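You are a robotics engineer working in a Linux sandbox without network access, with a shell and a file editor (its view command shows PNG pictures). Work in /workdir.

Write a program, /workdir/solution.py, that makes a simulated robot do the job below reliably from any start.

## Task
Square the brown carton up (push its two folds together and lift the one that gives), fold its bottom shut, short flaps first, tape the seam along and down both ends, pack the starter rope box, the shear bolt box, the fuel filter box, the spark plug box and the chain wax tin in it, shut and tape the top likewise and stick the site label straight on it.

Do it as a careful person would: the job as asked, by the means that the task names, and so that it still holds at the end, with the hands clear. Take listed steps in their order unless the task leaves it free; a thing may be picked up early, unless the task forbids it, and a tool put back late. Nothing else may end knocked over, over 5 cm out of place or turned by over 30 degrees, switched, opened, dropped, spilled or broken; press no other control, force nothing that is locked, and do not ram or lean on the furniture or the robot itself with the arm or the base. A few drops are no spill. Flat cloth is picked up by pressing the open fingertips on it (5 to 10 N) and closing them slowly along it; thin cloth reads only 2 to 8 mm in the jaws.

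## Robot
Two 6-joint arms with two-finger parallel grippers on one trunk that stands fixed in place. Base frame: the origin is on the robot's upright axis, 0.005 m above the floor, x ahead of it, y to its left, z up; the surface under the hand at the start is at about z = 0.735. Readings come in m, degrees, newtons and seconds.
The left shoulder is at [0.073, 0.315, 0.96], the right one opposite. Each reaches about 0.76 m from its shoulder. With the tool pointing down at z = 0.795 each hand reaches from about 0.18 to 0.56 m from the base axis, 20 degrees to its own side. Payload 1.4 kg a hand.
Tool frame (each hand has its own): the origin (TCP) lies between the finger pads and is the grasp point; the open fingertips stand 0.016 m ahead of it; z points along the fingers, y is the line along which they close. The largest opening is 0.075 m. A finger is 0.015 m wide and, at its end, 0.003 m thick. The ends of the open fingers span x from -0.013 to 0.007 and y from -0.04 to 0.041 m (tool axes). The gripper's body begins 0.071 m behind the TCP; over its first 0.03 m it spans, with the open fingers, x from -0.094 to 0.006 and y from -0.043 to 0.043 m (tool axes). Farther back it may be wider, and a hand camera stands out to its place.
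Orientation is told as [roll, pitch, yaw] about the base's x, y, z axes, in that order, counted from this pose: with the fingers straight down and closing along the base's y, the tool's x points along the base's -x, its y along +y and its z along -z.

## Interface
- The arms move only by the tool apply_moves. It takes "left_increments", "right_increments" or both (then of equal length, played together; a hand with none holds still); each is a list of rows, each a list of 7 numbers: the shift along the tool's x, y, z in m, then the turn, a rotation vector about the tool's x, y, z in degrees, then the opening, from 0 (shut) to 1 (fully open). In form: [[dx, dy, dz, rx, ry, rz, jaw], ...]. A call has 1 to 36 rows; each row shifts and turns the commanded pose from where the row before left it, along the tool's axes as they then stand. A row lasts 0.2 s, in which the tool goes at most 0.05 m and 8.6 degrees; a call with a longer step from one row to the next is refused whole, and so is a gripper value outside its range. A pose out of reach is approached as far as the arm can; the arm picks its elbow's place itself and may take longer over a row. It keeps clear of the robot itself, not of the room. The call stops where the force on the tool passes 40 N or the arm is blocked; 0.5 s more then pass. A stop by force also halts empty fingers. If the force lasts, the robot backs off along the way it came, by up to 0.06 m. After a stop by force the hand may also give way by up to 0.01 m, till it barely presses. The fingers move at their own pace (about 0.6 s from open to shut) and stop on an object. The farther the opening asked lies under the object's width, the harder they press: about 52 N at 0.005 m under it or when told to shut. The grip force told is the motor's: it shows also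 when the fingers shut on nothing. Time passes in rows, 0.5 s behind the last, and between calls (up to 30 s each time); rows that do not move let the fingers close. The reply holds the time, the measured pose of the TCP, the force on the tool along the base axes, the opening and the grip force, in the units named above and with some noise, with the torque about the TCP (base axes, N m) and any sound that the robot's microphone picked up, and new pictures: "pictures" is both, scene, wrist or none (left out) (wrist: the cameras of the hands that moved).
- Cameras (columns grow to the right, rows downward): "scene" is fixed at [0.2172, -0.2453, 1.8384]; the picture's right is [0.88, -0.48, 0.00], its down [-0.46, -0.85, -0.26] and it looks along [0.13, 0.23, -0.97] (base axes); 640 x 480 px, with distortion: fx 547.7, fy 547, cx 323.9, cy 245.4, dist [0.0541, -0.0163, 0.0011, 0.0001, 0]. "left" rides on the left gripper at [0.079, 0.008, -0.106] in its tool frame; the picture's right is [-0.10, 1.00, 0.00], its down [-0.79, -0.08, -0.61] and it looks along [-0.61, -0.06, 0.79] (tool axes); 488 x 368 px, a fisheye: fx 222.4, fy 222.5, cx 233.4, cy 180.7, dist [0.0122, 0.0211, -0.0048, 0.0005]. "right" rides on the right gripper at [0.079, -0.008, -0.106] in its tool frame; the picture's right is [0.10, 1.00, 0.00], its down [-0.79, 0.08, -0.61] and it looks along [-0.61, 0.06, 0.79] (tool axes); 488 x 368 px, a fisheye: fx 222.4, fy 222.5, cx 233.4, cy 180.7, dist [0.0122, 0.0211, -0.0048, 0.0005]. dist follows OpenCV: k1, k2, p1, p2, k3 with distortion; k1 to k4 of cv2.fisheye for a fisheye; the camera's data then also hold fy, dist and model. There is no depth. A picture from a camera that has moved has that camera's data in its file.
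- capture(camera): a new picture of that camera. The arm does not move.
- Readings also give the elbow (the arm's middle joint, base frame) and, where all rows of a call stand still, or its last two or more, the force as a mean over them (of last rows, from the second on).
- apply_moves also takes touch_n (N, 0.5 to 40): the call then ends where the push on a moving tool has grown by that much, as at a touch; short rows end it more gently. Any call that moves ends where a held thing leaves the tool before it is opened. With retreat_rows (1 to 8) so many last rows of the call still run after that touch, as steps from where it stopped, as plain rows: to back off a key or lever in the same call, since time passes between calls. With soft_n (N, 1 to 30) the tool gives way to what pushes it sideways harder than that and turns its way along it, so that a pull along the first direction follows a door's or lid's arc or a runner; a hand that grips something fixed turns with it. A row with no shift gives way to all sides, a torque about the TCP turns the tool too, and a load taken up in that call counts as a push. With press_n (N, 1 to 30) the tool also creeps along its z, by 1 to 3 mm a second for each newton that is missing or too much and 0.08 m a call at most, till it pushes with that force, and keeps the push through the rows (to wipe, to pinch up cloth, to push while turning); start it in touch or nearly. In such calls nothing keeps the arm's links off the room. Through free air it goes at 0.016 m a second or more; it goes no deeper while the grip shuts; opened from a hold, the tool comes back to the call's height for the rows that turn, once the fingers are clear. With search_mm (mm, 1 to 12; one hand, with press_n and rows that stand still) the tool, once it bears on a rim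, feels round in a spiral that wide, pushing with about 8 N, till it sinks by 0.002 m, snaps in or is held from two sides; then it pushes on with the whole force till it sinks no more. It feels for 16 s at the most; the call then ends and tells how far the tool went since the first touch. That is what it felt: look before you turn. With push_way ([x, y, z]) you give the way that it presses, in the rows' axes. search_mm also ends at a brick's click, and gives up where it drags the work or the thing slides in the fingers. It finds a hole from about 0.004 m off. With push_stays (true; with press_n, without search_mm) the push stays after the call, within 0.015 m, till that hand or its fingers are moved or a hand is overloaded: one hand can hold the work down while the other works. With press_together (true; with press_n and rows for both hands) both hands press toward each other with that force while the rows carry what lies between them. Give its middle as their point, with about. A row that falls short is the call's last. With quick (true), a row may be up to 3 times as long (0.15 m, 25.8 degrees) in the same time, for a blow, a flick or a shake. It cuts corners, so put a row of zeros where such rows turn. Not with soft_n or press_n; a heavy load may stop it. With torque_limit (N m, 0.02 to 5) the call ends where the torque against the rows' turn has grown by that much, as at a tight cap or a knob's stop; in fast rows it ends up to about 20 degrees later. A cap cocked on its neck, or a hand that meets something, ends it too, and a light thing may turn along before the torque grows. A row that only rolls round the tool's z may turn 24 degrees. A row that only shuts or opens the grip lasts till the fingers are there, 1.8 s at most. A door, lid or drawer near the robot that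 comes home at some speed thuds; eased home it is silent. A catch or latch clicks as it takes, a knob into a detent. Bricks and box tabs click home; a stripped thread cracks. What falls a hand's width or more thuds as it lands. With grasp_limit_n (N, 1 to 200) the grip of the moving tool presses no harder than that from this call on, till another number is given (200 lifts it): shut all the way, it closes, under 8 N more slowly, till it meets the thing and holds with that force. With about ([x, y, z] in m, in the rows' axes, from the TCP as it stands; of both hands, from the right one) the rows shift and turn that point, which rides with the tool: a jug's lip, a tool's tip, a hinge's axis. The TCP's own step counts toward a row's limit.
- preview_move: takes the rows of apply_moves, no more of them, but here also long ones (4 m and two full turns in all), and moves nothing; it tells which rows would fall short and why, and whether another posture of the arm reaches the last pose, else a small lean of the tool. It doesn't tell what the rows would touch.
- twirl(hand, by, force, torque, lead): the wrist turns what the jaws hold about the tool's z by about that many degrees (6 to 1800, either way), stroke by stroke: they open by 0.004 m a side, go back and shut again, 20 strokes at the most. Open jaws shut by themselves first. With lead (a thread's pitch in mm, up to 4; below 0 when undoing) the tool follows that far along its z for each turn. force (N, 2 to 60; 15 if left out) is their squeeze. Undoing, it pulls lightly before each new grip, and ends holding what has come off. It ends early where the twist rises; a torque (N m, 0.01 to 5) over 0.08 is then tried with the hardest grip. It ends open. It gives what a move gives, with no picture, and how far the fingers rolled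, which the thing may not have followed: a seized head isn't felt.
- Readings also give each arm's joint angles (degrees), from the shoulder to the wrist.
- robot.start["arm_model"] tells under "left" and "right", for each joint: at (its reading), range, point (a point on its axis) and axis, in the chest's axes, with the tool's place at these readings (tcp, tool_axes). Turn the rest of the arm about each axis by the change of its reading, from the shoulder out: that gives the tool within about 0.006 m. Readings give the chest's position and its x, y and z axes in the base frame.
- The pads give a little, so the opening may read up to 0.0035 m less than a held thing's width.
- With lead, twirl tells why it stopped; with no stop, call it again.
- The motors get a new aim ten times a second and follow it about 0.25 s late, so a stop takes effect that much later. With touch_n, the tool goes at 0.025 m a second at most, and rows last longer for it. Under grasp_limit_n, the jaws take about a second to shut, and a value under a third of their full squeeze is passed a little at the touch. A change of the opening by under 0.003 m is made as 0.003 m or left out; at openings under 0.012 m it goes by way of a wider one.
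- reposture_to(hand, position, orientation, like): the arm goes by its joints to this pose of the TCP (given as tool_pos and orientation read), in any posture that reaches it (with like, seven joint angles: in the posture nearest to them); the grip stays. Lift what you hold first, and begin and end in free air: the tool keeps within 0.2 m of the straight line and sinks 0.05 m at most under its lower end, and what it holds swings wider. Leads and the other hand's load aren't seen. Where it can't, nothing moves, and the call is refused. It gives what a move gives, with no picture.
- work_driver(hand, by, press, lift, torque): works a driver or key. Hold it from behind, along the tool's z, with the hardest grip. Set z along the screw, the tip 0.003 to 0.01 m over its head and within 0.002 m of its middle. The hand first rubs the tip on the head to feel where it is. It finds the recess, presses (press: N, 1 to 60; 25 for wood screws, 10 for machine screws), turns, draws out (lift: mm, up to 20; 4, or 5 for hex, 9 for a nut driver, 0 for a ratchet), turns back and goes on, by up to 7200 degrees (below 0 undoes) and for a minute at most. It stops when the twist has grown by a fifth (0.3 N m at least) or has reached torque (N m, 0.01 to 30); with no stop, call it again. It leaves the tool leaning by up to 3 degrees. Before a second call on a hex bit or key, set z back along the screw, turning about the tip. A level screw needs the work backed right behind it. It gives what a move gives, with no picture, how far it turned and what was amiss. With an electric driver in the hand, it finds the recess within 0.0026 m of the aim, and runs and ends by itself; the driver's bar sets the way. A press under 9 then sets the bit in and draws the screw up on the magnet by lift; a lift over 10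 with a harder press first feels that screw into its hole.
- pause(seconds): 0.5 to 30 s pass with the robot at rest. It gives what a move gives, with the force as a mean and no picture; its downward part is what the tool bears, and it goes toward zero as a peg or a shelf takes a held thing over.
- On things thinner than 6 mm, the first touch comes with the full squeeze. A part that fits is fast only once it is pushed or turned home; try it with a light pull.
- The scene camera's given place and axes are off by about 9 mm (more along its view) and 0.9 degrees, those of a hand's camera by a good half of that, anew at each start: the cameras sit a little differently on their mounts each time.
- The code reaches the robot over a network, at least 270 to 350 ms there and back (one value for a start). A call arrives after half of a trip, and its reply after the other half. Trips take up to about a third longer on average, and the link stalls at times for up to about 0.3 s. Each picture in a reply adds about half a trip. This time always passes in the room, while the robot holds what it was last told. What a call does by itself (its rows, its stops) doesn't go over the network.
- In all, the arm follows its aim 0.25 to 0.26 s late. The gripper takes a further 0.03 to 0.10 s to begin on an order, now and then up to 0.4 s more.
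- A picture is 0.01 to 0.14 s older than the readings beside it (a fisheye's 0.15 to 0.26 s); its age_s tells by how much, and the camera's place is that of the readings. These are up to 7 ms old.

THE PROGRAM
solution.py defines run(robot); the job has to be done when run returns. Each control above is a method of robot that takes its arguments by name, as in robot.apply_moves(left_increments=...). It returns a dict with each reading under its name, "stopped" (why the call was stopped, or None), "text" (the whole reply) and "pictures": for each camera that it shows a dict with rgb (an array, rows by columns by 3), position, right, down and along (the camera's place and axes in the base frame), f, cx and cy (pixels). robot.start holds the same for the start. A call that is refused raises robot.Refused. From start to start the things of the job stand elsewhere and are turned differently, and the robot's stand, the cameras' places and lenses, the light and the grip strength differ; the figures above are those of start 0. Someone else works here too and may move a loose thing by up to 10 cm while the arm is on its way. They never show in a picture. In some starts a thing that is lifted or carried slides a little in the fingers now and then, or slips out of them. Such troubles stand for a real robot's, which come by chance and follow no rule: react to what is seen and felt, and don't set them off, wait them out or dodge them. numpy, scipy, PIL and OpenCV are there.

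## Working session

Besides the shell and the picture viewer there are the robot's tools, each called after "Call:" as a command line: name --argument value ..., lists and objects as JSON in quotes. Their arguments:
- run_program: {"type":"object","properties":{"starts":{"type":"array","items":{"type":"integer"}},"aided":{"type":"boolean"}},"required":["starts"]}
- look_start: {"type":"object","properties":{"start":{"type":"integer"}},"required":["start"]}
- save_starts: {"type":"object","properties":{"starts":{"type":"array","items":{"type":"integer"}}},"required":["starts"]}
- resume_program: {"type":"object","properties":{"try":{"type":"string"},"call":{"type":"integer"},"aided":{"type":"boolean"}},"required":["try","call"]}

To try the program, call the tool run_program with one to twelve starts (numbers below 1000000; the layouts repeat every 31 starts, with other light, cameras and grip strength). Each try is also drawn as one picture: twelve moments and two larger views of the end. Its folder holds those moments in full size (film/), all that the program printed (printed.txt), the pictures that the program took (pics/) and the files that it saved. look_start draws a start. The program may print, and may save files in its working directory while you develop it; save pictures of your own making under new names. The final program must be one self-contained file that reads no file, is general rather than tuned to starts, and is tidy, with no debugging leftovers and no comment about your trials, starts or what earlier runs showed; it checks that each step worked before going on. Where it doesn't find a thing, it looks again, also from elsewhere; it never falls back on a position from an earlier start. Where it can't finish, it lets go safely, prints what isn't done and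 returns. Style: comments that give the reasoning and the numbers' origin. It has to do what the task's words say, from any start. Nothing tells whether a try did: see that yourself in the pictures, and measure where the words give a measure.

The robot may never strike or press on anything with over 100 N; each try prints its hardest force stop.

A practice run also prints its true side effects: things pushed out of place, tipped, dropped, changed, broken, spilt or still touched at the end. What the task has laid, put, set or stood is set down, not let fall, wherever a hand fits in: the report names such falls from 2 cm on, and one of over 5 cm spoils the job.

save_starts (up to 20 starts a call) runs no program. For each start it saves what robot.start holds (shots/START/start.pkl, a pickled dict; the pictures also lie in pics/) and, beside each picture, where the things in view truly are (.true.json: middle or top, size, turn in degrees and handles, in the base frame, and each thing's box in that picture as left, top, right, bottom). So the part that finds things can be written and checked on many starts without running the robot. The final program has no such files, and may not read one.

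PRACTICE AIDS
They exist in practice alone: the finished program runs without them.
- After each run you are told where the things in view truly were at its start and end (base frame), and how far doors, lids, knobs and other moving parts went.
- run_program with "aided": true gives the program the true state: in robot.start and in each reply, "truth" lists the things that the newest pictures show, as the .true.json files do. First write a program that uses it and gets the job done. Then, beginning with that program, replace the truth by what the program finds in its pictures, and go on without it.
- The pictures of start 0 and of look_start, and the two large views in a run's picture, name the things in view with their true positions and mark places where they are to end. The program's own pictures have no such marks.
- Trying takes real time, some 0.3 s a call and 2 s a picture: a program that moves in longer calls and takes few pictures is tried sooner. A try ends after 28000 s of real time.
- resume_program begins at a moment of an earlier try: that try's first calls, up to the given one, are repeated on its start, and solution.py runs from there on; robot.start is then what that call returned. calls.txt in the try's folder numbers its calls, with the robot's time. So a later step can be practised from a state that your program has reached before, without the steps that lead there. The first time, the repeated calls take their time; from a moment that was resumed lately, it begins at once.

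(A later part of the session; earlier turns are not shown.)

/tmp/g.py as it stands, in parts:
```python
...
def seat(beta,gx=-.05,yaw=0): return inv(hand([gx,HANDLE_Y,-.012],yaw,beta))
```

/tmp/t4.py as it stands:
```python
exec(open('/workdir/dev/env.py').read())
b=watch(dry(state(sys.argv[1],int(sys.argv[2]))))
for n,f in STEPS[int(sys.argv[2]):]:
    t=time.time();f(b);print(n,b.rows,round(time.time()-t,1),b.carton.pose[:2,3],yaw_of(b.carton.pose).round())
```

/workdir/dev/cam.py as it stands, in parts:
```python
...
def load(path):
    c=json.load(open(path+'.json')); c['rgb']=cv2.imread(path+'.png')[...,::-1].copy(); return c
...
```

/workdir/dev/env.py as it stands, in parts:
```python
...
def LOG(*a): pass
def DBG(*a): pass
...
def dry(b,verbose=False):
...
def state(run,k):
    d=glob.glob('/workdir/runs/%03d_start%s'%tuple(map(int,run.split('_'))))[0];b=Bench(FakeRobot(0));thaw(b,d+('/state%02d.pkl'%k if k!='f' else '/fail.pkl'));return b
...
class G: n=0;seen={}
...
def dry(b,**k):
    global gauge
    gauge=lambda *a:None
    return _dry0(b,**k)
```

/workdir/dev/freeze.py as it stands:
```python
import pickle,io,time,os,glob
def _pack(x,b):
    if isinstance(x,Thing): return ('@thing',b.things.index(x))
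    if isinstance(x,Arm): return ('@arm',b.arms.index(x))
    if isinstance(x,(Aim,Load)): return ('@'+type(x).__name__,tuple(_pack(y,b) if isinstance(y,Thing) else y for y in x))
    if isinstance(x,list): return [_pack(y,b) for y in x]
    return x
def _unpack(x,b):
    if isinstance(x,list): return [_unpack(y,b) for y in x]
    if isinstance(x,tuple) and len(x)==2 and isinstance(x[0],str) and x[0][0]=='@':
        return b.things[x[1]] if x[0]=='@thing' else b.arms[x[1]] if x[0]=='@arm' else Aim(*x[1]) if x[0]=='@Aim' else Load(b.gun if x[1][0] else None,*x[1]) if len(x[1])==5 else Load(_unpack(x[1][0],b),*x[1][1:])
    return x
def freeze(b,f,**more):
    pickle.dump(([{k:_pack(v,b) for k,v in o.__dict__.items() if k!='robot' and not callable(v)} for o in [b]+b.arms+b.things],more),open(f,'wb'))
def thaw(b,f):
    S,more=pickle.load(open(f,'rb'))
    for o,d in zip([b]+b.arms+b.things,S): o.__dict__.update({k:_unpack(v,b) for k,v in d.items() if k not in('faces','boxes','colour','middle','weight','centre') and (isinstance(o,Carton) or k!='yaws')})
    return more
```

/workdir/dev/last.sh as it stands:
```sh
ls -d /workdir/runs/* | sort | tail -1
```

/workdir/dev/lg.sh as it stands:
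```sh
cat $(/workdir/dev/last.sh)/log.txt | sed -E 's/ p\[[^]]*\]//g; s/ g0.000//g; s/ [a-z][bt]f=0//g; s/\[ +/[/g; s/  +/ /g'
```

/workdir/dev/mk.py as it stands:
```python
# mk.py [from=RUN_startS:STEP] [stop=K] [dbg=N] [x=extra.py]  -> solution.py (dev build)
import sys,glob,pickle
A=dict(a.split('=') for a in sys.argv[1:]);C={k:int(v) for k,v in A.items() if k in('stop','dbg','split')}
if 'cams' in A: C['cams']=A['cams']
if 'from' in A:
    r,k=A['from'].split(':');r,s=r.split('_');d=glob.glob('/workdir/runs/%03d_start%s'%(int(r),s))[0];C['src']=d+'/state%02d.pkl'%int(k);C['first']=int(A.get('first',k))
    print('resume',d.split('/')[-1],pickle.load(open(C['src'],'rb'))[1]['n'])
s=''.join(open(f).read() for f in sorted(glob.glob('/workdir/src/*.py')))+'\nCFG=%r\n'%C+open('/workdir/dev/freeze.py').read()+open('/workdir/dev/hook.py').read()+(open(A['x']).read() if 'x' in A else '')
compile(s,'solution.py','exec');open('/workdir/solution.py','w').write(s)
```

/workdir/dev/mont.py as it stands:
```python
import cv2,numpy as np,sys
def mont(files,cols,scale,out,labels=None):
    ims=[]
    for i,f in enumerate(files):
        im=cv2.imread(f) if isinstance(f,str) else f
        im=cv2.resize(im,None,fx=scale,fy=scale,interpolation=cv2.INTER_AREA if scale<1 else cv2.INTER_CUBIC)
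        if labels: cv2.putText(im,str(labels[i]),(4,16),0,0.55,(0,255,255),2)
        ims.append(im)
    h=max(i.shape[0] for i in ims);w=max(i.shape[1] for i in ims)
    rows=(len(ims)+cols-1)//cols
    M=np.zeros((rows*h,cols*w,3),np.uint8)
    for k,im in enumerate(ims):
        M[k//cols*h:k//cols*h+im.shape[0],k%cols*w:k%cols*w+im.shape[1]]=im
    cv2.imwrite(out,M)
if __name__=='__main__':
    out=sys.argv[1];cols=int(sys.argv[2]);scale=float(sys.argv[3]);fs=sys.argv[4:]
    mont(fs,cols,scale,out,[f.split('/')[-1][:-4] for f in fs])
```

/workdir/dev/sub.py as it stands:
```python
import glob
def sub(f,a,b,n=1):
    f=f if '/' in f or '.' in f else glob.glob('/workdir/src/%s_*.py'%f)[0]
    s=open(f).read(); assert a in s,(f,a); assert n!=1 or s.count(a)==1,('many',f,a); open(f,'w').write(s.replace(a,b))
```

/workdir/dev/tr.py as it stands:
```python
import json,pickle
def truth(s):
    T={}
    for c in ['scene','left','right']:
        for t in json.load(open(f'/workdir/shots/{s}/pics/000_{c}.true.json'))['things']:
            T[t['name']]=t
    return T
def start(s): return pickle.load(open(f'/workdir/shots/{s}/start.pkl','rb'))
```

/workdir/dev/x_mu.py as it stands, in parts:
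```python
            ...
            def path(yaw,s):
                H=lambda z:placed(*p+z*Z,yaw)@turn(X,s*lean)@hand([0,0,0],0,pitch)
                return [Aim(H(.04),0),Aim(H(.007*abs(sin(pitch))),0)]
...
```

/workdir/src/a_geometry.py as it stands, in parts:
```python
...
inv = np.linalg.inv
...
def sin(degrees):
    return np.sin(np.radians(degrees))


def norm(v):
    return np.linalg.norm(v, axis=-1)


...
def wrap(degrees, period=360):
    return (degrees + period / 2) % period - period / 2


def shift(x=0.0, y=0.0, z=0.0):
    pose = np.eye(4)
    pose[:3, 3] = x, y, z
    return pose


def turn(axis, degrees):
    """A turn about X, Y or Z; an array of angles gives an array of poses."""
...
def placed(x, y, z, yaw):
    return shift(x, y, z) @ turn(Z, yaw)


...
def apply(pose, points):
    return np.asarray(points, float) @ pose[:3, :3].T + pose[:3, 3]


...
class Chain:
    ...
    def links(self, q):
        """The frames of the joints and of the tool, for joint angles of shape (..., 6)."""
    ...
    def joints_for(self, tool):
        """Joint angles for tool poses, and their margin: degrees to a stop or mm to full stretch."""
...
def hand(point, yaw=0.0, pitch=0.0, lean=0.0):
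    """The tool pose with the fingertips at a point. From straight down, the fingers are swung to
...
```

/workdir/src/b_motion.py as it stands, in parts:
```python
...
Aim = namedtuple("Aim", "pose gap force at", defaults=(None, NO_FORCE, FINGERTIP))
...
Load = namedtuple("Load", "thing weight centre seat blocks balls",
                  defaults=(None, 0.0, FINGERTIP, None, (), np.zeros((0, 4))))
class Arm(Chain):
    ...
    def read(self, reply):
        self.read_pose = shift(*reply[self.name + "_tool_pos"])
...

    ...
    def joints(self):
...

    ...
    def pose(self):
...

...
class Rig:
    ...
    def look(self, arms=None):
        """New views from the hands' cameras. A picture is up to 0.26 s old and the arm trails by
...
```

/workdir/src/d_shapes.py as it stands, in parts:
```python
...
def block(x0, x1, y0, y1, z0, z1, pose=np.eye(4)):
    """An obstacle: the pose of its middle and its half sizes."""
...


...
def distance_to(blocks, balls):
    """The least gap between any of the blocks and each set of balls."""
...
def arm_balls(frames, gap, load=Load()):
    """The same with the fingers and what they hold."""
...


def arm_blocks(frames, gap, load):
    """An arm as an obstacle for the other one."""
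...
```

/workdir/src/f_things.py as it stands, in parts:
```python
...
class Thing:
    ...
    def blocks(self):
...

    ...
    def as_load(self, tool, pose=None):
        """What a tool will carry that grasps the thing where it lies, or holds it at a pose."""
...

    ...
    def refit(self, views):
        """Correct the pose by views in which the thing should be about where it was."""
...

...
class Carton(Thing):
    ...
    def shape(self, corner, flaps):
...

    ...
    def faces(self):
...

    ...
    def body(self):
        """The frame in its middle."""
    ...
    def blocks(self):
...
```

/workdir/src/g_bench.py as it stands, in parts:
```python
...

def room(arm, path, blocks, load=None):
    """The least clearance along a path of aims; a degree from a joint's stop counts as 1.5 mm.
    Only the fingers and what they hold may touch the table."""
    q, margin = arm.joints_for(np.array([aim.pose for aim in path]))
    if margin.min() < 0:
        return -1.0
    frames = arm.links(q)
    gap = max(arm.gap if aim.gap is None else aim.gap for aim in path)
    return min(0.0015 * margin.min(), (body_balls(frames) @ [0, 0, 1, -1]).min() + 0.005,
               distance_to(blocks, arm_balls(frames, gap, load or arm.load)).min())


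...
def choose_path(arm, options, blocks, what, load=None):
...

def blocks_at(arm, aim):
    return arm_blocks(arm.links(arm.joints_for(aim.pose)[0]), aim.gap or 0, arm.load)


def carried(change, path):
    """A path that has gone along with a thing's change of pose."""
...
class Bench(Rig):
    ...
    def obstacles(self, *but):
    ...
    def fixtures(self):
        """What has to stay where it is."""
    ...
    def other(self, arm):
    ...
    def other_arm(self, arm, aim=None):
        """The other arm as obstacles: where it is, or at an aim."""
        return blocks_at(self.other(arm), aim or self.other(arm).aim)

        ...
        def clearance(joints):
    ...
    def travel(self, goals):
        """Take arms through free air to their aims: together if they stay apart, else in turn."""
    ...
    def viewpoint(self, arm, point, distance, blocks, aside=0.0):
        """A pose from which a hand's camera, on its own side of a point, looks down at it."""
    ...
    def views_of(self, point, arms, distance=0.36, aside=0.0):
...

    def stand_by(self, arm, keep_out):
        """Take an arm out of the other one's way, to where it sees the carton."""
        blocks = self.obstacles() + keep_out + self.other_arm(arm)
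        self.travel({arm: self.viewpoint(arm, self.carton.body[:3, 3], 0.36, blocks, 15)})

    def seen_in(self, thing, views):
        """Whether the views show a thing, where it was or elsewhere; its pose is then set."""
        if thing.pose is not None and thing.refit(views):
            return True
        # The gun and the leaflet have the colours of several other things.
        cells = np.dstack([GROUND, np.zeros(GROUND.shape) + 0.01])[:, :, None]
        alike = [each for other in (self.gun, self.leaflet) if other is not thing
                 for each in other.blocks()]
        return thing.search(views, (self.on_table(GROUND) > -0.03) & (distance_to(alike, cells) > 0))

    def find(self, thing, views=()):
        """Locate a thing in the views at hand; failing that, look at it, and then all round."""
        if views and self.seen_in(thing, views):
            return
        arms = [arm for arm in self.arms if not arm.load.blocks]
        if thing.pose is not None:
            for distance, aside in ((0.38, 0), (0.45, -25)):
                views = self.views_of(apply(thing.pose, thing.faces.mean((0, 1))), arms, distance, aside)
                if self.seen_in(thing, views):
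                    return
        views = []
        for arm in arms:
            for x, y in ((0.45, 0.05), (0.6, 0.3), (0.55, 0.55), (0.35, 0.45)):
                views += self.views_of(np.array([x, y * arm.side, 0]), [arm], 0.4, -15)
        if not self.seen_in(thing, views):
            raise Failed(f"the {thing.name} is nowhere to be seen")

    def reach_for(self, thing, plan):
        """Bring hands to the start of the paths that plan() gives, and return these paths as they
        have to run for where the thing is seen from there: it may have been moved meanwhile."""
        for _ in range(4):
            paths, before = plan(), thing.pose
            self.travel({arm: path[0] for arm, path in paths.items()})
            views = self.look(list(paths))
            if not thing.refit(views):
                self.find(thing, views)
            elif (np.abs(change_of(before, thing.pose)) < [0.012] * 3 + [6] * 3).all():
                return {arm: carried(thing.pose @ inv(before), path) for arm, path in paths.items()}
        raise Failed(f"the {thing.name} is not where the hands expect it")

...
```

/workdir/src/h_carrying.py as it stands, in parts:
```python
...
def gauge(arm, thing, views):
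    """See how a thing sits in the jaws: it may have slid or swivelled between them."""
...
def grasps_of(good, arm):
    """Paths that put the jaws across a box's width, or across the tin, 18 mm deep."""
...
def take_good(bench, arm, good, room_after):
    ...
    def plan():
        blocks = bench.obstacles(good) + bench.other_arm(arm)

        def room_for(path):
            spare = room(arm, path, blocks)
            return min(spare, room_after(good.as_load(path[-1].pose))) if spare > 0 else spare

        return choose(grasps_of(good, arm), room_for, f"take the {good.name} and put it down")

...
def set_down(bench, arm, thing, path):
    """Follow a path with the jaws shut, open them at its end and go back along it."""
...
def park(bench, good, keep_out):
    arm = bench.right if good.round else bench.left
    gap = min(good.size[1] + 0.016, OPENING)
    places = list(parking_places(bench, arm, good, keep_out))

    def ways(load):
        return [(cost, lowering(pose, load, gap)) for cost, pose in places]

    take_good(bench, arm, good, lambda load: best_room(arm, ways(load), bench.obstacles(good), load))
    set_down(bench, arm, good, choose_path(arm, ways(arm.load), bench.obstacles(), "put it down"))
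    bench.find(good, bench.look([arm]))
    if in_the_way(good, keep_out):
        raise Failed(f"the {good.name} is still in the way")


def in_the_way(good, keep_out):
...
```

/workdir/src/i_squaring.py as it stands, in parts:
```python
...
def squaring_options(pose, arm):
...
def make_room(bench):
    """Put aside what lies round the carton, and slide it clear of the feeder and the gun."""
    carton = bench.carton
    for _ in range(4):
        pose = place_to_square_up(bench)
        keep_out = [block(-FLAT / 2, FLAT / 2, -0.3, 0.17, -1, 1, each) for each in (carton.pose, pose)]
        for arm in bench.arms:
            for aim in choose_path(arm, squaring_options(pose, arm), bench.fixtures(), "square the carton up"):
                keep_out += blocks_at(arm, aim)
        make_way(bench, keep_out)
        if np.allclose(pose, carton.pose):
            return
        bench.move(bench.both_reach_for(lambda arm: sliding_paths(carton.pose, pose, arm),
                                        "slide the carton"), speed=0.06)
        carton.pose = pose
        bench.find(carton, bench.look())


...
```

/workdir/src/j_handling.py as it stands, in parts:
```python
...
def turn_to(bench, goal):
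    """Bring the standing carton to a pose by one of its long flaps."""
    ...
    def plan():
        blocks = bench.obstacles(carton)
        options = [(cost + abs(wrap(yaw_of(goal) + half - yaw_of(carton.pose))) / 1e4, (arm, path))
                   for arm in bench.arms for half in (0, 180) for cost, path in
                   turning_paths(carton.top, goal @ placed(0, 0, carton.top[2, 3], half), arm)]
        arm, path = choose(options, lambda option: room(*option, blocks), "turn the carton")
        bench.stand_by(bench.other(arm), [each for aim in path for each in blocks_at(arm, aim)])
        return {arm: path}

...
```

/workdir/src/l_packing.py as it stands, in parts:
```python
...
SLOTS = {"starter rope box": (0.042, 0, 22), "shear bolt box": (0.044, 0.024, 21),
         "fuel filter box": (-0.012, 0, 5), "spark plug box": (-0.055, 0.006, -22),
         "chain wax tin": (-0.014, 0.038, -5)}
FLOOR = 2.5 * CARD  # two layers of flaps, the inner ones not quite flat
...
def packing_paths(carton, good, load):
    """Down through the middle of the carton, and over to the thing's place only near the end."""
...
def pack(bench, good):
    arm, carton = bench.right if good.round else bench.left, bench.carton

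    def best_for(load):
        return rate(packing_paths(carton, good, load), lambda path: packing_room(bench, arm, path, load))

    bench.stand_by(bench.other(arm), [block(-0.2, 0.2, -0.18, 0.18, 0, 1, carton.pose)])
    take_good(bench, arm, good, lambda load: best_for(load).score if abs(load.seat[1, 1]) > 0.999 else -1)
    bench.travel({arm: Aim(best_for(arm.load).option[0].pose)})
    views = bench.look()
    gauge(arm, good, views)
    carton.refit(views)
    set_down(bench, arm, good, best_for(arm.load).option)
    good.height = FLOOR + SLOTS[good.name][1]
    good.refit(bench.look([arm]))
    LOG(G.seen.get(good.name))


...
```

View /workdir/v/a.png

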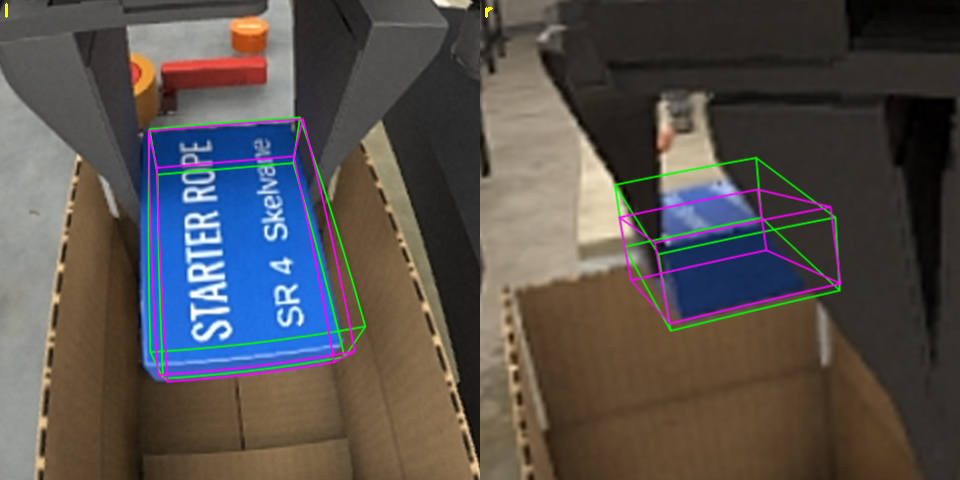

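```bash
cd /workdir && python3 - <<'E'
import sys;sys.path.insert(0,'dev')
from sub import sub
sub('h','''(0, -5, 5, 12, 24, 36, 48, -12), (0, -8, 8, -16, 16)):
        # Near upright, the whole hand is centred over a box, so that both fit into the carton.
        along = 0.012 * sin(pitch) if good.round or abs(pitch) > 5 else 0.008 + 0.0016 * pitch
''','''(-5, -2, 1, 5, 12, 24, 36, 48, -12), (0, -8, 8, -16, 16)):
        # Held off its middle, a box swivels between the pads.
        along = 0.012 * sin(pitch)
''')
sub('l','''    bench.travel({arm: Aim(best_for(arm.load).option[0].pose)})
    views = bench.look()
    gauge(arm, good, views)
    carton.refit(views)
    set_down(bench, arm, good, best_for(arm.load).option)
    good.height = FLOOR + SLOTS[good.name][1]
    good.refit(bench.look([arm]))
''','''    path, before = best_for(arm.load).option, carton.pose
    bench.travel({arm: Aim(path[0].pose)})
    carton.refit(bench.look())
    good.height = FLOOR + SLOTS[good.name][1]
    set_down(bench, arm, good, carried(carton.pose @ inv(before), path))
    good.refit(bench.look([arm]))
''')
sub('h','''    thing.pose, arm.load = arm.pose @ arm.load.seat, Load()
''','''    DBG('down')
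    thing.pose, arm.load = arm.pose @ arm.load.seat, Load()
''')
E
cat > /tmp/t5.py <<'E'
exec(open('/workdir/dev/env.py').read())
b=dry(state('75_20',13));c=b.carton
ko=[block(-0.2, 0.2, -0.18, 0.18, 0, 1, c.pose)];arm=b.right
bl=b.obstacles()+ko+b.other_arm(arm)
print(b.viewpoint(arm,c.body[:3,3],.36,bl,15) is arm.aim)
E
python3 /tmp/t5.py; python3 /tmp/t4.py 75_20 13
```

```text
TrueTraceback (most recent call last):
  File "/tmp/t4.py", line 4, in <module>
    t=time.time();f(b);print(n,b.rows,round(time.time()-t,1),b.carton.pose[:2,3],yaw_of(b.carton.pose).round())
                  ~^^^
  File "/workdir/src/z_run.py", line 18, in <lambda>
    *[("pack", lambda b, k=k: pack(b, b.goods[k])) for k in range(5)],
                              ~~~~^^^^^^^^^^^^^^^
  File "/workdir/src/l_packing.py", line 43, in pack
    take_good(bench, arm, good, lambda load: best_for(load).score if abs(load.seat[1, 1]) > 0.999 else -1)
    ~~~~~~~~~^^^^^^^^^^^^^^^^^^^^^^^^^^^^^^^^^^^^^^^^^^^^^^^^^^^^^^^^^^^^^^^^^^^^^^^^^^^^^^^^^^^^^^^^^^^^^
  File "/workdir/src/h_carrying.py", line 85, in take_good
    take(bench, arm, good, plan, good.size[1], GENTLE_GRIP)
    ~~~~^^^^^^^^^^^^^^^^^^^^^^^^^^^^^^^^^^^^^^^^^^^^^^^^^^^
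  File "/workdir/src/h_carrying.py", line 33, in take
    path = bench.reach_for(thing, lambda: {arm: plan()})[arm]
           ~~~~~~~~~~~~~~~^^^^^^^^^^^^^^^^^^^^^^^^^^^^^^
  File "/workdir/src/g_bench.py", line 207, in reach_for
    paths, before = plan(), thing.pose
                    ~~~~^^
  File "/workdir/src/h_carrying.py", line 33, in <lambda>
    path = bench.reach_for(thing, lambda: {arm: plan()})[arm]
                                                ~~~~^^
  File "/workdir/src/h_carrying.py", line 83, in plan
    return choose(grasps_of(good, arm), room_for, f"take the {good.name} and put it down")
  File "/workdir/src/g_bench.py", line 36, in choose
    raise Failed(f"there is no room to {what}")
Failed: there is no room to take the starter rope box and put it down
```

```bash
cd /workdir && cat > /tmp/t5.py <<'E'
exec(open('/workdir/dev/env.py').read())
b=dry(state('75_20',13));c=b.carton
for g in b.goods:
  arm=b.right if g.round else b.left;print(g.name)
  for cost,path in grasps_of(g,arm):
    load=g.as_load(path[-1].pose);p=np.degrees(np.arcsin(-load.seat[0,2]))
    if abs(load.seat[1,1])<.999 or abs(p)>6: continue
    r=room(arm,path,b.obstacles(g))
    if r>0: print('  %.0f %.0f'%(p,r*1e3),[(int(room(arm,q,b.fixtures(),load)*1e3),int(room(arm,q,c.blocks(),load)*1e3)) for _,q in packing_paths(c,g,load) if room(arm,q,[],load)>0])
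    if g.round and r>0 and p>4: break
E
python3 /tmp/t5.py
```

```text
starter rope box
  -5 6 []
  -2 7 []
  1 6 [(1, -6), (2, -9), (0, -3), (3, -12)]
  5 2 [(11, -14), (11, -17), (10, -11), (12, -20), (9, -8)]
shear bolt box
  -5 31 []
  -2 34 []
  1 36 [(0, -9), (1, -12)]
  5 27 [(8, -14), (9, -17), (7, -11), (10, -20), (7, -8)]
fuel filter box
  -5 4 []
  -2 16 []
  1 26 []
  5 39 [(5, -13), (6, -16), (4, -10), (6, -19), (3, -7)]
spark plug box
  -5 22 []
  -2 21 []
  1 21 [(0, -6), (1, -9), (2, -12)]
  5 21 [(10, -14), (11, -17), (9, -11), (11, -20), (8, -8)]
  -5 15 []
  -2 16 []
  1 17 [(0, -6), (1, -9), (2, -12)]
  5 19 [(10, -14), (11, -17), (9, -11), (11, -20), (8, -8)]
chain wax tin
  -5 55 [(1, 0), (1, 0), (2, 0), (0, -2), (2, 0)]
  -2 56 [(6, 0), (5, 0), (6, 0), (5, 0), (7, 0)]
  1 58 [(10, 0), (10, 0), (11, -1), (9, 0), (11, -2)]
  5 60 [(16, -9), (16, -7), (16, -10), (15, -5), (16, -11)]
```

```bash
cd /workdir && cat > /tmp/t5.py <<'E'
exec(open('/workdir/dev/env.py').read())
b=dry(state('75_20',13));c=b.carton
for g in b.goods:
  arm=b.right if g.round else b.left;print(g.name)
  load=g.as_load(g.pose@hand([0,0,g.size[2]-.018],0,-5))
  for cost,path in packing_paths(c,g,load):
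     if cost==0:
        q,m=arm.joints_for(np.array([a.pose for a in path]))
        if m.min()>-30: print(m.round(),q[[0,1,-1]].round().tolist())
E
python3 /tmp/t5.py
```

```text
starter rope box
[-10.  14.  42.  45.  46.] [[56.0, 52.0, 35.0, 98.0, 92.0, -28.0], [56.0, 48.0, 63.0, 74.0, 92.0, -28.0], [60.0, 51.0, 83.0, 42.0, 112.0, -25.0]]
[-25. -25. -26. -26. -26.] [[47.0, 19.0, 88.0, 70.0, 87.0, 143.0], [47.0, 23.0, 104.0, 50.0, 87.0, 143.0], [51.0, 31.0, 121.0, 12.0, 105.0, 144.0]]
shear bolt box
[-13.  13.  36.  40.  41.] [[56.0, 53.0, 31.0, 101.0, 92.0, -28.0], [56.0, 48.0, 62.0, 75.0, 92.0, -28.0], [59.0, 48.0, 81.0, 47.0, 111.0, -25.0]]
[-25. -25. -25. -25. -25.] [[47.0, 18.0, 86.0, 71.0, 87.0, 143.0], [47.0, 22.0, 103.0, 51.0, 87.0, 143.0], [51.0, 26.0, 119.0, 18.0, 104.0, 143.0]]
fuel filter box
[-17.  11.  30.  33.  35.] [[56.0, 56.0, 24.0, 105.0, 92.0, -28.0], [56.0, 48.0, 60.0, 77.0, 92.0, -28.0], [60.0, 50.0, 79.0, 53.0, 96.0, -24.0]]
[-25. -25. -29. -29. -29.] [[47.0, 18.0, 85.0, 73.0, 87.0, 143.0], [47.0, 22.0, 102.0, 53.0, 87.0, 143.0], [51.0, 29.0, 117.0, 27.0, 91.0, 147.0]]
spark plug box
[-11.  14.  11.  15.  16.] [[56.0, 52.0, 34.0, 99.0, 92.0, -28.0], [56.0, 48.0, 62.0, 74.0, 92.0, -28.0], [55.0, 61.0, 63.0, 72.0, 73.0, -33.0]]
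[-25. -25. -22. -22. -22.] [[47.0, 19.0, 87.0, 71.0, 87.0, 143.0], [47.0, 23.0, 104.0, 50.0, 87.0, 143.0], [46.0, 39.0, 104.0, 47.0, 69.0, 140.0]]
chain wax tin
[-7. -8. -7. -7. -7.] [[41.0, 11.0, 94.0, 72.0, 86.0, 125.0], [41.0, 16.0, 111.0, 51.0, 86.0, 126.0], [41.0, 24.0, 116.0, 42.0, 83.0, 125.0]]
[ 1. 22. 24. 28. 29.] [[55.0, 33.0, 64.0, 87.0, 93.0, -41.0], [55.0, 34.0, 84.0, 66.0, 93.0, -41.0], [55.0, 40.0, 89.0, 59.0, 89.0, -41.0]]
```

```bash
cd /workdir && python3 - <<'E'
import sys;sys.path.insert(0,'dev')
from sub import sub
sub('l','''    """Down through the middle of the carton, and over to the thing's place only near the end."""''','''    """Down through the middle of the carton, and over to the thing's place only near the end.
    High up, the wrist cannot point straight down."""''')
sub('l','''@ turn(Z, half) @ inv(load.seat), good.size[1] + 0.009)
            for height, share in ((0.205 - foot, 0), (0.11 - foot, 0), (0.03, 1), (0.008, 1), (0, 1))]''','''@ turn(Z, half) @ inv(load.seat) @ turn(Y, -pitch), good.size[1] + 0.009)
            for height, share, pitch in ((0.21 - foot, 0, 20), (0.11 - foot, 0, 7), (0.03, 1, 0),
                                         (0.008, 1, 0), (0, 1, 0))]''')
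sub('g','itertools.product(range(-40, 41, 20), (-10, 5, 20, 35, 50),','itertools.product(range(-80, 81, 20), (-10, 5, 20, 35, 50),')
E
python3 /tmp/t4.py 75_20 13
```

```text
pack 180 1.2 [ 0.308 -0.028] 96.0
   arms apart [30 33 27 31 34]
   arms apart [34 34 34 31 27 33 30]
pack 315 0.9 [ 0.308 -0.028] 96.0
   arms apart [28 32 20 28 32]
   arms apart [32 32 32 28 20 32 28]
pack 450 1.0 [ 0.308 -0.028] 96.0
   arms apart [32 33 10 27 31]
   arms apart [31 31 31 27 10 33 32]
pack 621 1.8 [ 0.308 -0.028] 96.0
pack 776 4.4 [ 0.308 -0.028] 96.0
```

```bash
cd /workdir && python3 - <<'E'
import sys;sys.path.insert(0,'dev')
from sub import sub
sub('g','itertools.product(range(-80, 81, 20), (-10, 5, 20, 35, 50),','itertools.product(range(-40, 41, 20), (-10, 5, 20, 35, 50),')
sub('g','''        self.travel({arm: self.viewpoint(arm, self.carton.body[:3, 3], 0.36, blocks, 15)})
''','''        for point in np.linspace(self.carton.body[:3, 3], [0.5, 0.45 * arm.side, 0], 4):
            aim = self.viewpoint(arm, point, 0.36, blocks, 15)
            if aim:
                return self.travel({arm: aim})
''')
sub('g','''room(arm, [aim], blocks) - 0.015).option or arm.aim
''','''room(arm, [aim], blocks) - 0.015).option
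''')
sub('g','''self.obstacles() + beside, aside)
''','''self.obstacles() + beside, aside) or arm.aim
''')
sub('z','''for k in range(5)],
''','''for k in range(5)],
         ("short", fold_short_flaps),
         ("turn", lambda b: turn_to(b, placed(.45, -.09, 0, 10))),
         ("long", fold_long_flaps),
         ("gun", take_gun),
         ("tape", tape_seam),
         ("gun back", return_gun),
''')
E
python3 /tmp/t4.py 75_20 13
```

```text
pack 196 1.2 [ 0.308 -0.028] 96.0
pack 331 0.9 [ 0.308 -0.028] 96.0
pack 466 1.0 [ 0.308 -0.028] 96.0
pack 626 1.9 [ 0.308 -0.028] 96.0
pack 791 4.6 [ 0.308 -0.028] 96.0
   arms apart [300 220 180 160 118  78  53  37  17   9   7  12   7  10  25  48 143 240]
short 867 0.2 [ 0.308 -0.028] 96.0
turn 950 0.3 [ 0.45 -0.09] 10.0
   arms apart [228 148 108  87  66  46  27  16  16  19  22  18  18  20  16  73 208]
long 1025 0.2 [ 0.45 -0.09] 10.0
gun 1074 0.1 [ 0.45 -0.09] 10.0
   arms apart [10  9 46 27]
tape 1347 0.8 [ 0.45 -0.09] 10.0
gun back 1402 0.1 [ 0.45 -0.09] 10.0
```

```bash
cd /workdir && python3 - <<'E'
import sys;sys.path.insert(0,'dev')
from sub import sub
sub('l','''    LOG(G.seen.get(good.name))
''','''    LOG(INSIDE(bench))
    good.pose = None
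''')
sub('h','''        if in_the_way(good, keep_out):
            persist''','''        if good.pose is not None and in_the_way(good, keep_out):
            persist''')
open('dev/hook.py','a').write('''def INSIDE(b):
    c=G.truth['brown carton'];F=placed(*c['centre'][:2],0,c['yaw'])@shift(y=-.077);F=F@turn(Z,180*(F[0,1]<0));z=.96-b.left.shoulder[2,3]
    return ' '.join('%s%s y%d t%s;'%(g.name.split()[1],(apply(inv(F),np.array(t['centre'])-z*Z)*1e3).round().astype(int),wrap(t['yaw']-c['yaw'],180),t.get('tilt','')) for g in b.goods for t in [G.seen.get(g.name)] if t and norm(np.array(t['centre'][:2])-F[:2,3])<.13)
''')
open('dev/env.py','a').write('def INSIDE(*a): return ""\n')
E
python3 dev/mk.py from=75_20:13 dbg=1 cams=wrist stop=21
```

```text
resume 075_start20 134
```

Call:
resume_program --try "075_start20" --call 134 --aided true

```text
start 20: the program ran to its end; ended at 462 s after 22 calls; force stops 0; side effects: none; picture: runs/076_start20/film.png
truly, at the start (base frame, m): brown carton middle [0.407, -0.016, 0.738], turned -91.0 degrees; starter rope box middle [0.445, 0.27, 0.748], turned 92.0 degrees; brown carton inside top [0.363, -0.015, 0.815], turned -91.0 degrees; shear bolt box middle [0.314, 0.344, 0.751], turned -160.0 degrees; fuel filter box middle [0.381, 0.162, 0.755], turned -12.0 degrees; spark plug box middle [0.392, 0.389, 0.749], turned 100.0 degrees; chain wax tin middle [0.289, -0.526, 0.754], turned -5.0 degrees; site label middle [0.517, 0.196, 0.811], turned -91.0 degrees; brown carton back bottom flap middle [0.315, -0.164, 0.747], turned to 0.0 degrees (shut 90.0, open 0.0); brown carton front bottom flap middle [0.319, -0.014, 0.738], turned to 0.0 degrees (shut 90.0, open 0.0); brown carton back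 wall middle [0.404, -0.166, 0.747], turned to 178.0 degrees (shut 90.0, open 0.0); brown carton left bottom flap middle [0.323, 0.021, 0.744], turned to 0.0 degrees (shut 90.0, open 0.0); brown carton left wall middle [0.408, 0.019, 0.744], turned to 2.0 degrees (shut 90.0, open 0.0); brown carton back top flap middle [0.493, -0.168, 0.747], turned to 0.0 degrees (shut 90.0, open 0.0); brown carton front top flap middle [0.496, -0.018, 0.738], turned to 0.0 degrees (shut 90.0, open 0.0); brown carton left top flap middle [0.493, 0.017, 0.744], turned to 0.0 degrees (shut 90.0, open 0.0)
truly, at the end (base frame, m): brown carton middle [0.389, -0.021, 0.789], turned -85.0 degrees; starter rope box middle [0.357, -0.027, 0.755], turned -86.0 degrees; brown carton inside top [0.313, -0.028, 0.744], turned -85.0 degrees; shear bolt box middle [0.283, 0.406, 0.751], turned -161.0 degrees; fuel filter box middle [0.496, 0.388, 0.755], turned 12.0 degrees; spark plug box middle [0.392, 0.389, 0.749], turned 100.0 degrees; chain wax tin middle [0.289, -0.526, 0.754], turned -5.0 degrees; site label middle [0.517, 0.196, 0.811], turned -91.0 degrees; brown carton right top flap middle [0.323, -0.138, 0.874], turned to -0.0 degrees (shut 90.0, open 0.0); red tape gun middle [0.423, -0.386, 0.765], turned 5.0 degrees; brown carton right wall middle [0.323, -0.138, 0.789], turned to 91.2 degrees (shut 90.0, open 0.0); brown carton left top flap middle [0.302, 0.084, 0.874], turned to 0.6 degrees (shut 90.0, open 0.0); brown carton left wall middle [0.302, 0.085, 0.789], turned to 91.2 degrees (shut 90.0, open 0.0); label feeder middle [0.543, 0.196, 0.774], turned -91.0 degrees; brown carton right bottom flap middle [0.32, -0.1, 0.743], turned to 92.0 degrees (shut 90.0, open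 0.0); brown carton back top flap middle [0.236, -0.032, 0.877], turned to 0.5 degrees (shut 90.0, open 0.0)
truly, parts that move: brown carton back bottom flap turns from 90 (shut) to 0 (open) degrees: 0 at the start, 0 to 90.6 on the way, 90.5 at the end; brown carton front bottom flap turns from 90 (shut) to 0 (open) degrees: 0 at the start, 0 to 90.6 on the way, 90.5 at the end; brown carton back wall turns from 90 (shut) to 0 (open) degrees: 178 at the start, 88.8 to 178 on the way, 88.8 at the end; brown carton left bottom flap turns from 90 (shut) to 0 (open) degrees: 0 at the start, 0 to 96 on the way, 94.1 at the end; brown carton left wall turns from 90 (shut) to 0 (open) degrees: 2 at the start, 2 to 91.2 on the way, 91.2 at the end; brown carton back top flap turns from 90 (shut) to 0 (open) degrees: 0 at the start, -0.1 to 0.5 on the way, 0.5 at the end; brown carton front top flap turns from 90 (shut) to 0 (open) degrees: 0 at the start, -0.7 to 2 on the way, -0.7 at the end; brown carton left top flap turns from 90 (shut) to 0 (open) degrees: 0 at the start, 0 to 0.6 on the way, 0.6 at the end
FAIL the grasp missed the shear bolt box
```

```bash
cd /workdir && sh dev/lg.sh
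```

```text
== 13 pack #134 t=0
 fit #138 starter rope box [0.438 0.27 ] [92] m0.93 371 d[-1 -1 0] 
 fit #144 carton [0.309 -0.03 ] [96 90 1 2 2 4] m0.71 749 d[1 -2 0] lw=91 brown=[0.389, -0.021] -85
 > down #147 t=435 |l e[-1 -1 3] 0d F[1 -1 0] g53 |r e[-3 1 -1] 1d F[0 1 1] g0 bbf=90 fbf=90 lbf=94 lw=91 rbf=93 brown=[0.389, -0.021] -85
 fit #149 starter rope box [0.353 -0.027] [-85] m0.69 478 d[3 0 -1] 
rope[3 45 16] y-1 t5;
== 14 pack #149 t=441
 fit #152 shear bolt box [0.311 0.345] [20] m1.00 336 d[1 1 0] 
 FAILED #155 the grasp missed the shear bolt box
take:1296 <- take_good:1343 <- pack:1844 <- <lambda>:1875 <- run:1974
 > fail #156 t=462 |l e[-1 0 1] 0d F[0 -1 -2] g70 |r e[-3 2 -1] 1d F[1 0 1] g0 lw=91 rbf=92 brown=[0.389, -0.021] -85
```

```bash
cd /workdir && sed -i 's/lambda b, k=k: pack(b, b.goods\[k\])/lambda b, k=k: persist(pack, b, b.goods[k])/' src/z_run.py && python3 dev/mk.py from=76_20:14 dbg=1 cams=wrist stop=21
```

```text
resume 076_start20 149
```

Call:
resume_program --try "076_start20" --call 149 --aided true

```text
start 20: the program ran to its end; ended at 499 s after 23 calls; force stops 0; side effects: sp bolts is still touched; picture: runs/077_start20/film.png
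truly, at the start (base frame, m): brown carton middle [0.407, -0.016, 0.738], turned -91.0 degrees; starter rope box middle [0.445, 0.27, 0.748], turned 92.0 degrees; brown carton inside top [0.363, -0.015, 0.815], turned -91.0 degrees; shear bolt box middle [0.314, 0.344, 0.751], turned -160.0 degrees; fuel filter box middle [0.381, 0.162, 0.755], turned -12.0 degrees; spark plug box middle [0.392, 0.389, 0.749], turned 100.0 degrees; chain wax tin middle [0.289, -0.526, 0.754], turned -5.0 degrees; site label middle [0.517, 0.196, 0.811], turned -91.0 degrees; brown carton back bottom flap middle [0.315, -0.164, 0.747], turned to 0.0 degrees (shut 90.0, open 0.0); brown carton front bottom flap middle [0.319, -0.014, 0.738], turned to 0.0 degrees (shut 90.0, open 0.0); brown carton back wall middle [0.404, -0.166, 0.747], turned to 178.0 degrees (shut 90.0, open 0.0); brown carton left bottom flap middle [0.323, 0.021, 0.744], turned to 0.0 degrees (shut 90.0, open 0.0); brown carton left wall middle [0.408, 0.019, 0.744], turned to 2.0 degrees (shut 90.0, open 0.0); brown carton back top flap middle [0.493, -0.168, 0.747], turned to 0.0 degrees (shut 90.0, open 0.0); brown carton front top flap middle [0.496, -0.018, 0.738], turned to 0.0 degrees (shut 90.0, open 0.0); brown carton left top flap middle [0.493, 0.017, 0.744], turned to 0.0 degrees (shut 90.0, open 0.0)
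truly, at the end (base frame, m): brown carton middle [0.389, -0.021, 0.789], turned -85.0 degrees; starter rope box middle [0.357, -0.027, 0.755], turned -86.0 degrees; brown carton inside top [0.313, -0.028, 0.744], turned -85.0 degrees; shear bolt box middle [0.409, 0.172, 0.888], turned 126.0 degrees; fuel filter box middle [0.496, 0.388, 0.755], turned 12.0 degrees; spark plug box middle [0.392, 0.389, 0.749], turned 100.0 degrees; chain wax tin middle [0.289, -0.526, 0.754], turned -5.0 degrees; site label middle [0.517, 0.196, 0.811], turned -91.0 degrees; brown carton left top flap middle [0.302, 0.084, 0.874], turned to 0.6 degrees (shut 90.0, open 0.0); brown carton left wall middle [0.302, 0.085, 0.789], turned to 91.2 degrees (shut 90.0, open 0.0); label feeder middle [0.543, 0.196, 0.774], turned -91.0 degrees; brown carton front top flap middle [0.389, -0.021, 0.877], turned to -0.7 degrees (shut 90.0, open 0.0); brown carton back top flap middle [0.236, -0.032, 0.877], turned to 0.5 degrees (shut 90.0, open 0.0); brown carton left bottom flap middle [0.305, 0.047, 0.745], turned to 94.1 degrees (shut 90.0, open 0.0); brown carton back wall middle [0.236, -0.032, 0.789], turned to 88.8 degrees (shut 90.0, open 0.0); brown carton front bottom flap middle [0.351, -0.025, 0.738], turned to 90.5 degrees (shut 90.0, open 0.0)
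truly, parts that move: brown carton back bottom flap turns from 90 (shut) to 0 (open) degrees: 0 at the start, 0 to 90.5 on the way, 90.5 at the end; brown carton front bottom flap turns from 90 (shut) to 0 (open) degrees: 0 at the start, 0 to 90.5 on the way, 90.5 at the end; brown carton back wall turns from 90 (shut) to 0 (open) degrees: 178 at the start, 88.8 to 178 on the way, 88.8 at the end; brown carton left bottom flap turns from 90 (shut) to 0 (open) degrees: 0 at the start, 0 to 94.3 on the way, 94.1 at the end; brown carton left wall turns from 90 (shut) to 0 (open) degrees: 2 at the start, 2 to 91.2 on the way, 91.2 at the end; brown carton back top flap turns from 90 (shut) to 0 (open) degrees: 0 at the start, 0 to 0.5 on the way, 0.5 at the end; brown carton front top flap turns from 90 (shut) to 0 (open) degrees: 0 at the start, -0.7 to 0 on the way, -0.7 at the end; brown carton left top flap turns from 90 (shut) to 0 (open) degrees: 0 at the start, 0 to 0.6 on the way, 0.6 at the end
Once more, since the grasp missed the shear bolt box.
Once more, since a move ended early (out of reach).
FAIL a move ended early (out of reach)
```

```bash
cd /workdir && sh dev/lg.sh | sed -E 's/ (bbf|fbf|lbf|rbf|lw)=9[0-9]//g'
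```

```text
== 14 pack #149 t=0
 fit #152 shear bolt box [0.311 0.345] [20] m1.00 336 d[2 2 0] 
 FAILED #155 the grasp missed the shear bolt box
 fit #160 shear bolt box NO [0.311 0.345] [20] m0.00 333 d[0 0 0] 
 fit #160 shear bolt box NO [0.311 0.345] [20] m0.00 333 d[0 0 0] 
 fit #160 shear bolt box NO [0.272 0.392] [109] m0.38 347 d[-38 47 89] 
 fit #162 shear bolt box [0.277 0.406] [20] m0.98 613 d[-33 61 -1] 
 fit #164 shear bolt box [0.278 0.407] [19] m1.00 332 d[1 1 0] 
 !! #168 {'left hand out of reach, approached as far as the arm can': 'row 13 (row 13: the arm would meet the other arm; short by 0.01 m and 1.0 degrees)'} |l e[91 213 -75] 34d F[-3 2 -3] g47 |r e[-1 2 2] 1d F[-1 -2 0] g0
 FAILED #169 reposture_to was refused: it found no way there; nothing moved
 FAILED #169 a move ended early (out of reach)
 !! #170 {'right hand out of reach, approached as far as the arm can': 'row 1 (row 1: the arm would meet the other arm; short by 0.022 m and 1.0 degrees)'} |l e[0 0 0] 0d F[-4 1 -3] g47 |r e[1 30 -81] 0d F[-1 -4 1] g0
 FAILED #171 reposture_to was refused: it found no way there; nothing moved
 FAILED #171 a move ended early (out of reach)
move:310 <- _mv:1941 <- back_off:1286 <- persist:1275 <- <lambda>:1875 <- run:1974
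 > fail #172 t=498 |l e[0 0 0] 0d F[-3 2 -3] g47 |r e[0 0 0] 0d F[-1 -4 0] g0 brown=[0.389, -0.021] -85
```

```bash
cd /workdir && cat > /tmp/t5.py <<'E'
exec(open('/workdir/dev/env.py').read())
b=state('77_20','f');L,R=b.arms
for a in b.arms: print(a.name,a.joints.round(),a.zero_error.round(1),a.tip,a.links(a.joints)[2:5,:3,3].tolist())
for nm,f in (('true',lambda a:a.joints),('read',lambda a:a.read_joints)):
  A,B=(arm_balls(a.links(f(a)),a.gap,a.load) for a in b.arms);D=norm(A[:,None,:3]-B[:,:3])-A[:,3:]-B[:,3];i,j=np.unravel_index(D.argmin(),D.shape)
  print(nm,D.min(),apply(inv(L.pose),A[i,:3]),A[i,3],apply(inv(R.pose),B[j,:3]),B[j,3],distance_to(arm_blocks(R.links(f(R)),0,R.load),A))
E
python3 /tmp/t5.py | sed -E 's/([0-9]\.[0-9]{3})[0-9]+/\1/g'; python3 - <<'E'
import cv2,glob
f=sorted(glob.glob('/workdir/runs/077_start20/film/*'));print(f[-3:])
im=cv2.imread('/workdir/runs/077_start20/film.png');print(im.shape);cv2.imwrite('/workdir/v/a.png',cv2.resize(im[int(im.shape[0]*.58):],None,fx=.7,fy=.7,interpolation=cv2.INTER_AREA))
E
```

```text
left [ 22.  24.  93.  58.  88. -31.] [ 0.2 -0.3 -0.1  0.7  1.7  0.4] [0.4   0.176 0.149] [[0.175, 0.247, 0.463], [0.402, 0.154, 0.408], [0.410, 0.151, 0.334]]
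right [ 64.  35.  75.  37.  78. -16.] [ 0.2 -0.2 -0.   2.1  0.5  1.5] [0.279 0.182 0.177] [[0.141, -0.148, 0.437], [0.253, 0.076, 0.412], [0.271, 0.112, 0.351]]
true 0.023 [ 0.086  0.    -0.115] 0.026 [-0.088 -0.032 -0.054] 0.001 0.011
read 0.025 [ 0.083  0.002 -0.113] 0.026 [-0.101 -0.035 -0.063] 0.001 0.015
['/workdir/runs/077_start20/film/09_490s.png', '/workdir/runs/077_start20/film/10_499s.png', '/workdir/runs/077_start20/film/11_499s.png']
(1000, 1280, 3)
```

View /workdir/v/a.png

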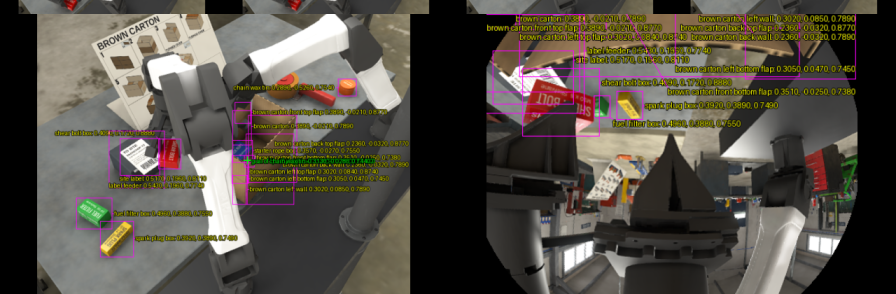

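```bash
cd /workdir && python3 - <<'E'
import sys;sys.path.insert(0,'dev')
from sub import sub
s=open('src/g_bench.py').read()
i=s.index('    def stand_by');j=s.index('    def seen_in')
s=s[:i]+'''    def approach(self, paths):
        """Bring hands to the start of their paths. An idle arm that is in the way goes first, if
        it can to where it sees the carton."""
        for arm, path in paths.items():
            idle, swept = self.other(arm), swept_by(arm, path)
            if idle not in paths and clearance(idle, [idle.aim], swept) < 0.05:
                blocks = self.obstacles() + self.other_arm(idle) + [(at, half + 0.05) for at, half in swept]
                aims = (self.viewpoint(idle, point, 0.36, blocks, 15)
                        for point in np.linspace(self.carton.body[:3, 3], [0.5, 0.45 * idle.side, 0], 4))
                self.travel({idle: next(filter(None, aims), idle.aim)})
        self.travel({arm: path[0] for arm, path in paths.items()})

'''+s[j:]
open('src/g_bench.py','w').write(s)
sub('g','''            self.travel({arm: path[0] for arm, path in paths.items()})
            views''','''            self.approach(paths)
            views''')
sub('g','''def room(arm, path, blocks, load=None):''','''def clearance(arm, path, blocks):
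    frames = arm.links(arm.joints_for(np.array([aim.pose for aim in path]))[0])
    return distance_to(blocks, arm_balls(frames, arm.gap, arm.load)).min()


def room(arm, path, blocks, load=None):''')
sub('g','''def blocks_at(arm, aim):
    return arm_blocks(arm.links(arm.joints_for(aim.pose)[0]), aim.gap or 0, arm.load)
''','''def swept_by(arm, path):
    return [each for aim in path
            for each in arm_blocks(arm.links(arm.joints_for(aim.pose)[0]), aim.gap or 0, arm.load)]
''')
sub('g','blocks_at(self.other(arm), aim or self.other(arm).aim)','swept_by(self.other(arm), [aim or self.other(arm).aim])')
sub('g','''        if thing.pose is not None:
            for distance, aside in ((0.38, 0), (0.45, -25)):
                views = self.views_of(apply(thing.pose, thing.faces.mean((0, 1))), arms, distance, aside)
                if self.seen_in(thing, views):
                    return
''','''        if thing.pose is not None:
            middle = apply(thing.pose, thing.faces.mean((0, 1)))
            nearest = min(arms, key=lambda arm: norm(arm.shoulder[:3, 3] - middle))
            for distance, aside in ((0.38, 0), (0.45, -25)):
                views = self.views_of(middle, arms if thing is self.carton else [nearest], distance, aside)
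                if self.seen_in(thing, views):
                    return
''')
sub('i','''            for aim in choose_path(arm, squaring_options(pose, arm), bench.fixtures(), "square the carton up"):
                keep_out += blocks_at(arm, aim)
''','''            keep_out += swept_by(arm, choose_path(arm, squaring_options(pose, arm), bench.fixtures(), "square the carton up"))
''')
sub('j','''        bench.stand_by(bench.other(arm), [each for aim in path for each in blocks_at(arm, aim)])
''','')
sub('l','''    bench.stand_by(bench.other(arm), [block(-0.2, 0.2, -0.18, 0.18, 0, 1, carton.pose)])
''','')
sub('l','bench.travel({arm: Aim(path[0].pose)})','bench.approach({arm: [Aim(aim.pose) for aim in path]})')
sub('h','bench.travel({arm: Aim(path[0].pose)})','bench.approach({arm: [Aim(aim.pose) for aim in path]})')
sub('h','bench.obstacles(good) + bench.other_arm(arm)','bench.obstacles(good)')
E
python3 /tmp/t4.py 76_20 14 | head -8;  python3 dev/mk.py from=76_20:14 dbg=1 cams=wrist stop=21; cat > dev/lg.sh <<'E'
cat ${1:-$(/workdir/dev/last.sh)}/log.txt | sed -E 's/ p\[[^]]*\]//g; s/ g0.000//g; s/ [a-z][bt]f=0//g; s/\[ +/[/g; s/  +/ /g; s/ (bbf|fbf|lbf|rbf|lw)=9[0-9]//g; s/brown=//'
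E
```

```text
pack 128 0.8 [ 0.309 -0.03 ] 96.0
pack 255 1.0 [ 0.309 -0.03 ] 96.0
pack 435 1.8 [ 0.309 -0.03 ] 96.0
pack 600 3.9 [ 0.309 -0.03 ] 96.0
   arms apart [300 220 180 160 118  78  53  37  17   9   7  12   7  10  25  48 143 240]
short 676 0.2 [ 0.309 -0.03 ] 96.0
turn 762 0.3 [ 0.45 -0.09] 10.0
   arms apart [228 148 108  87  66  46  27  16  16  19  22  18  18  20  16  73 208]
resume 076_start20 149
```

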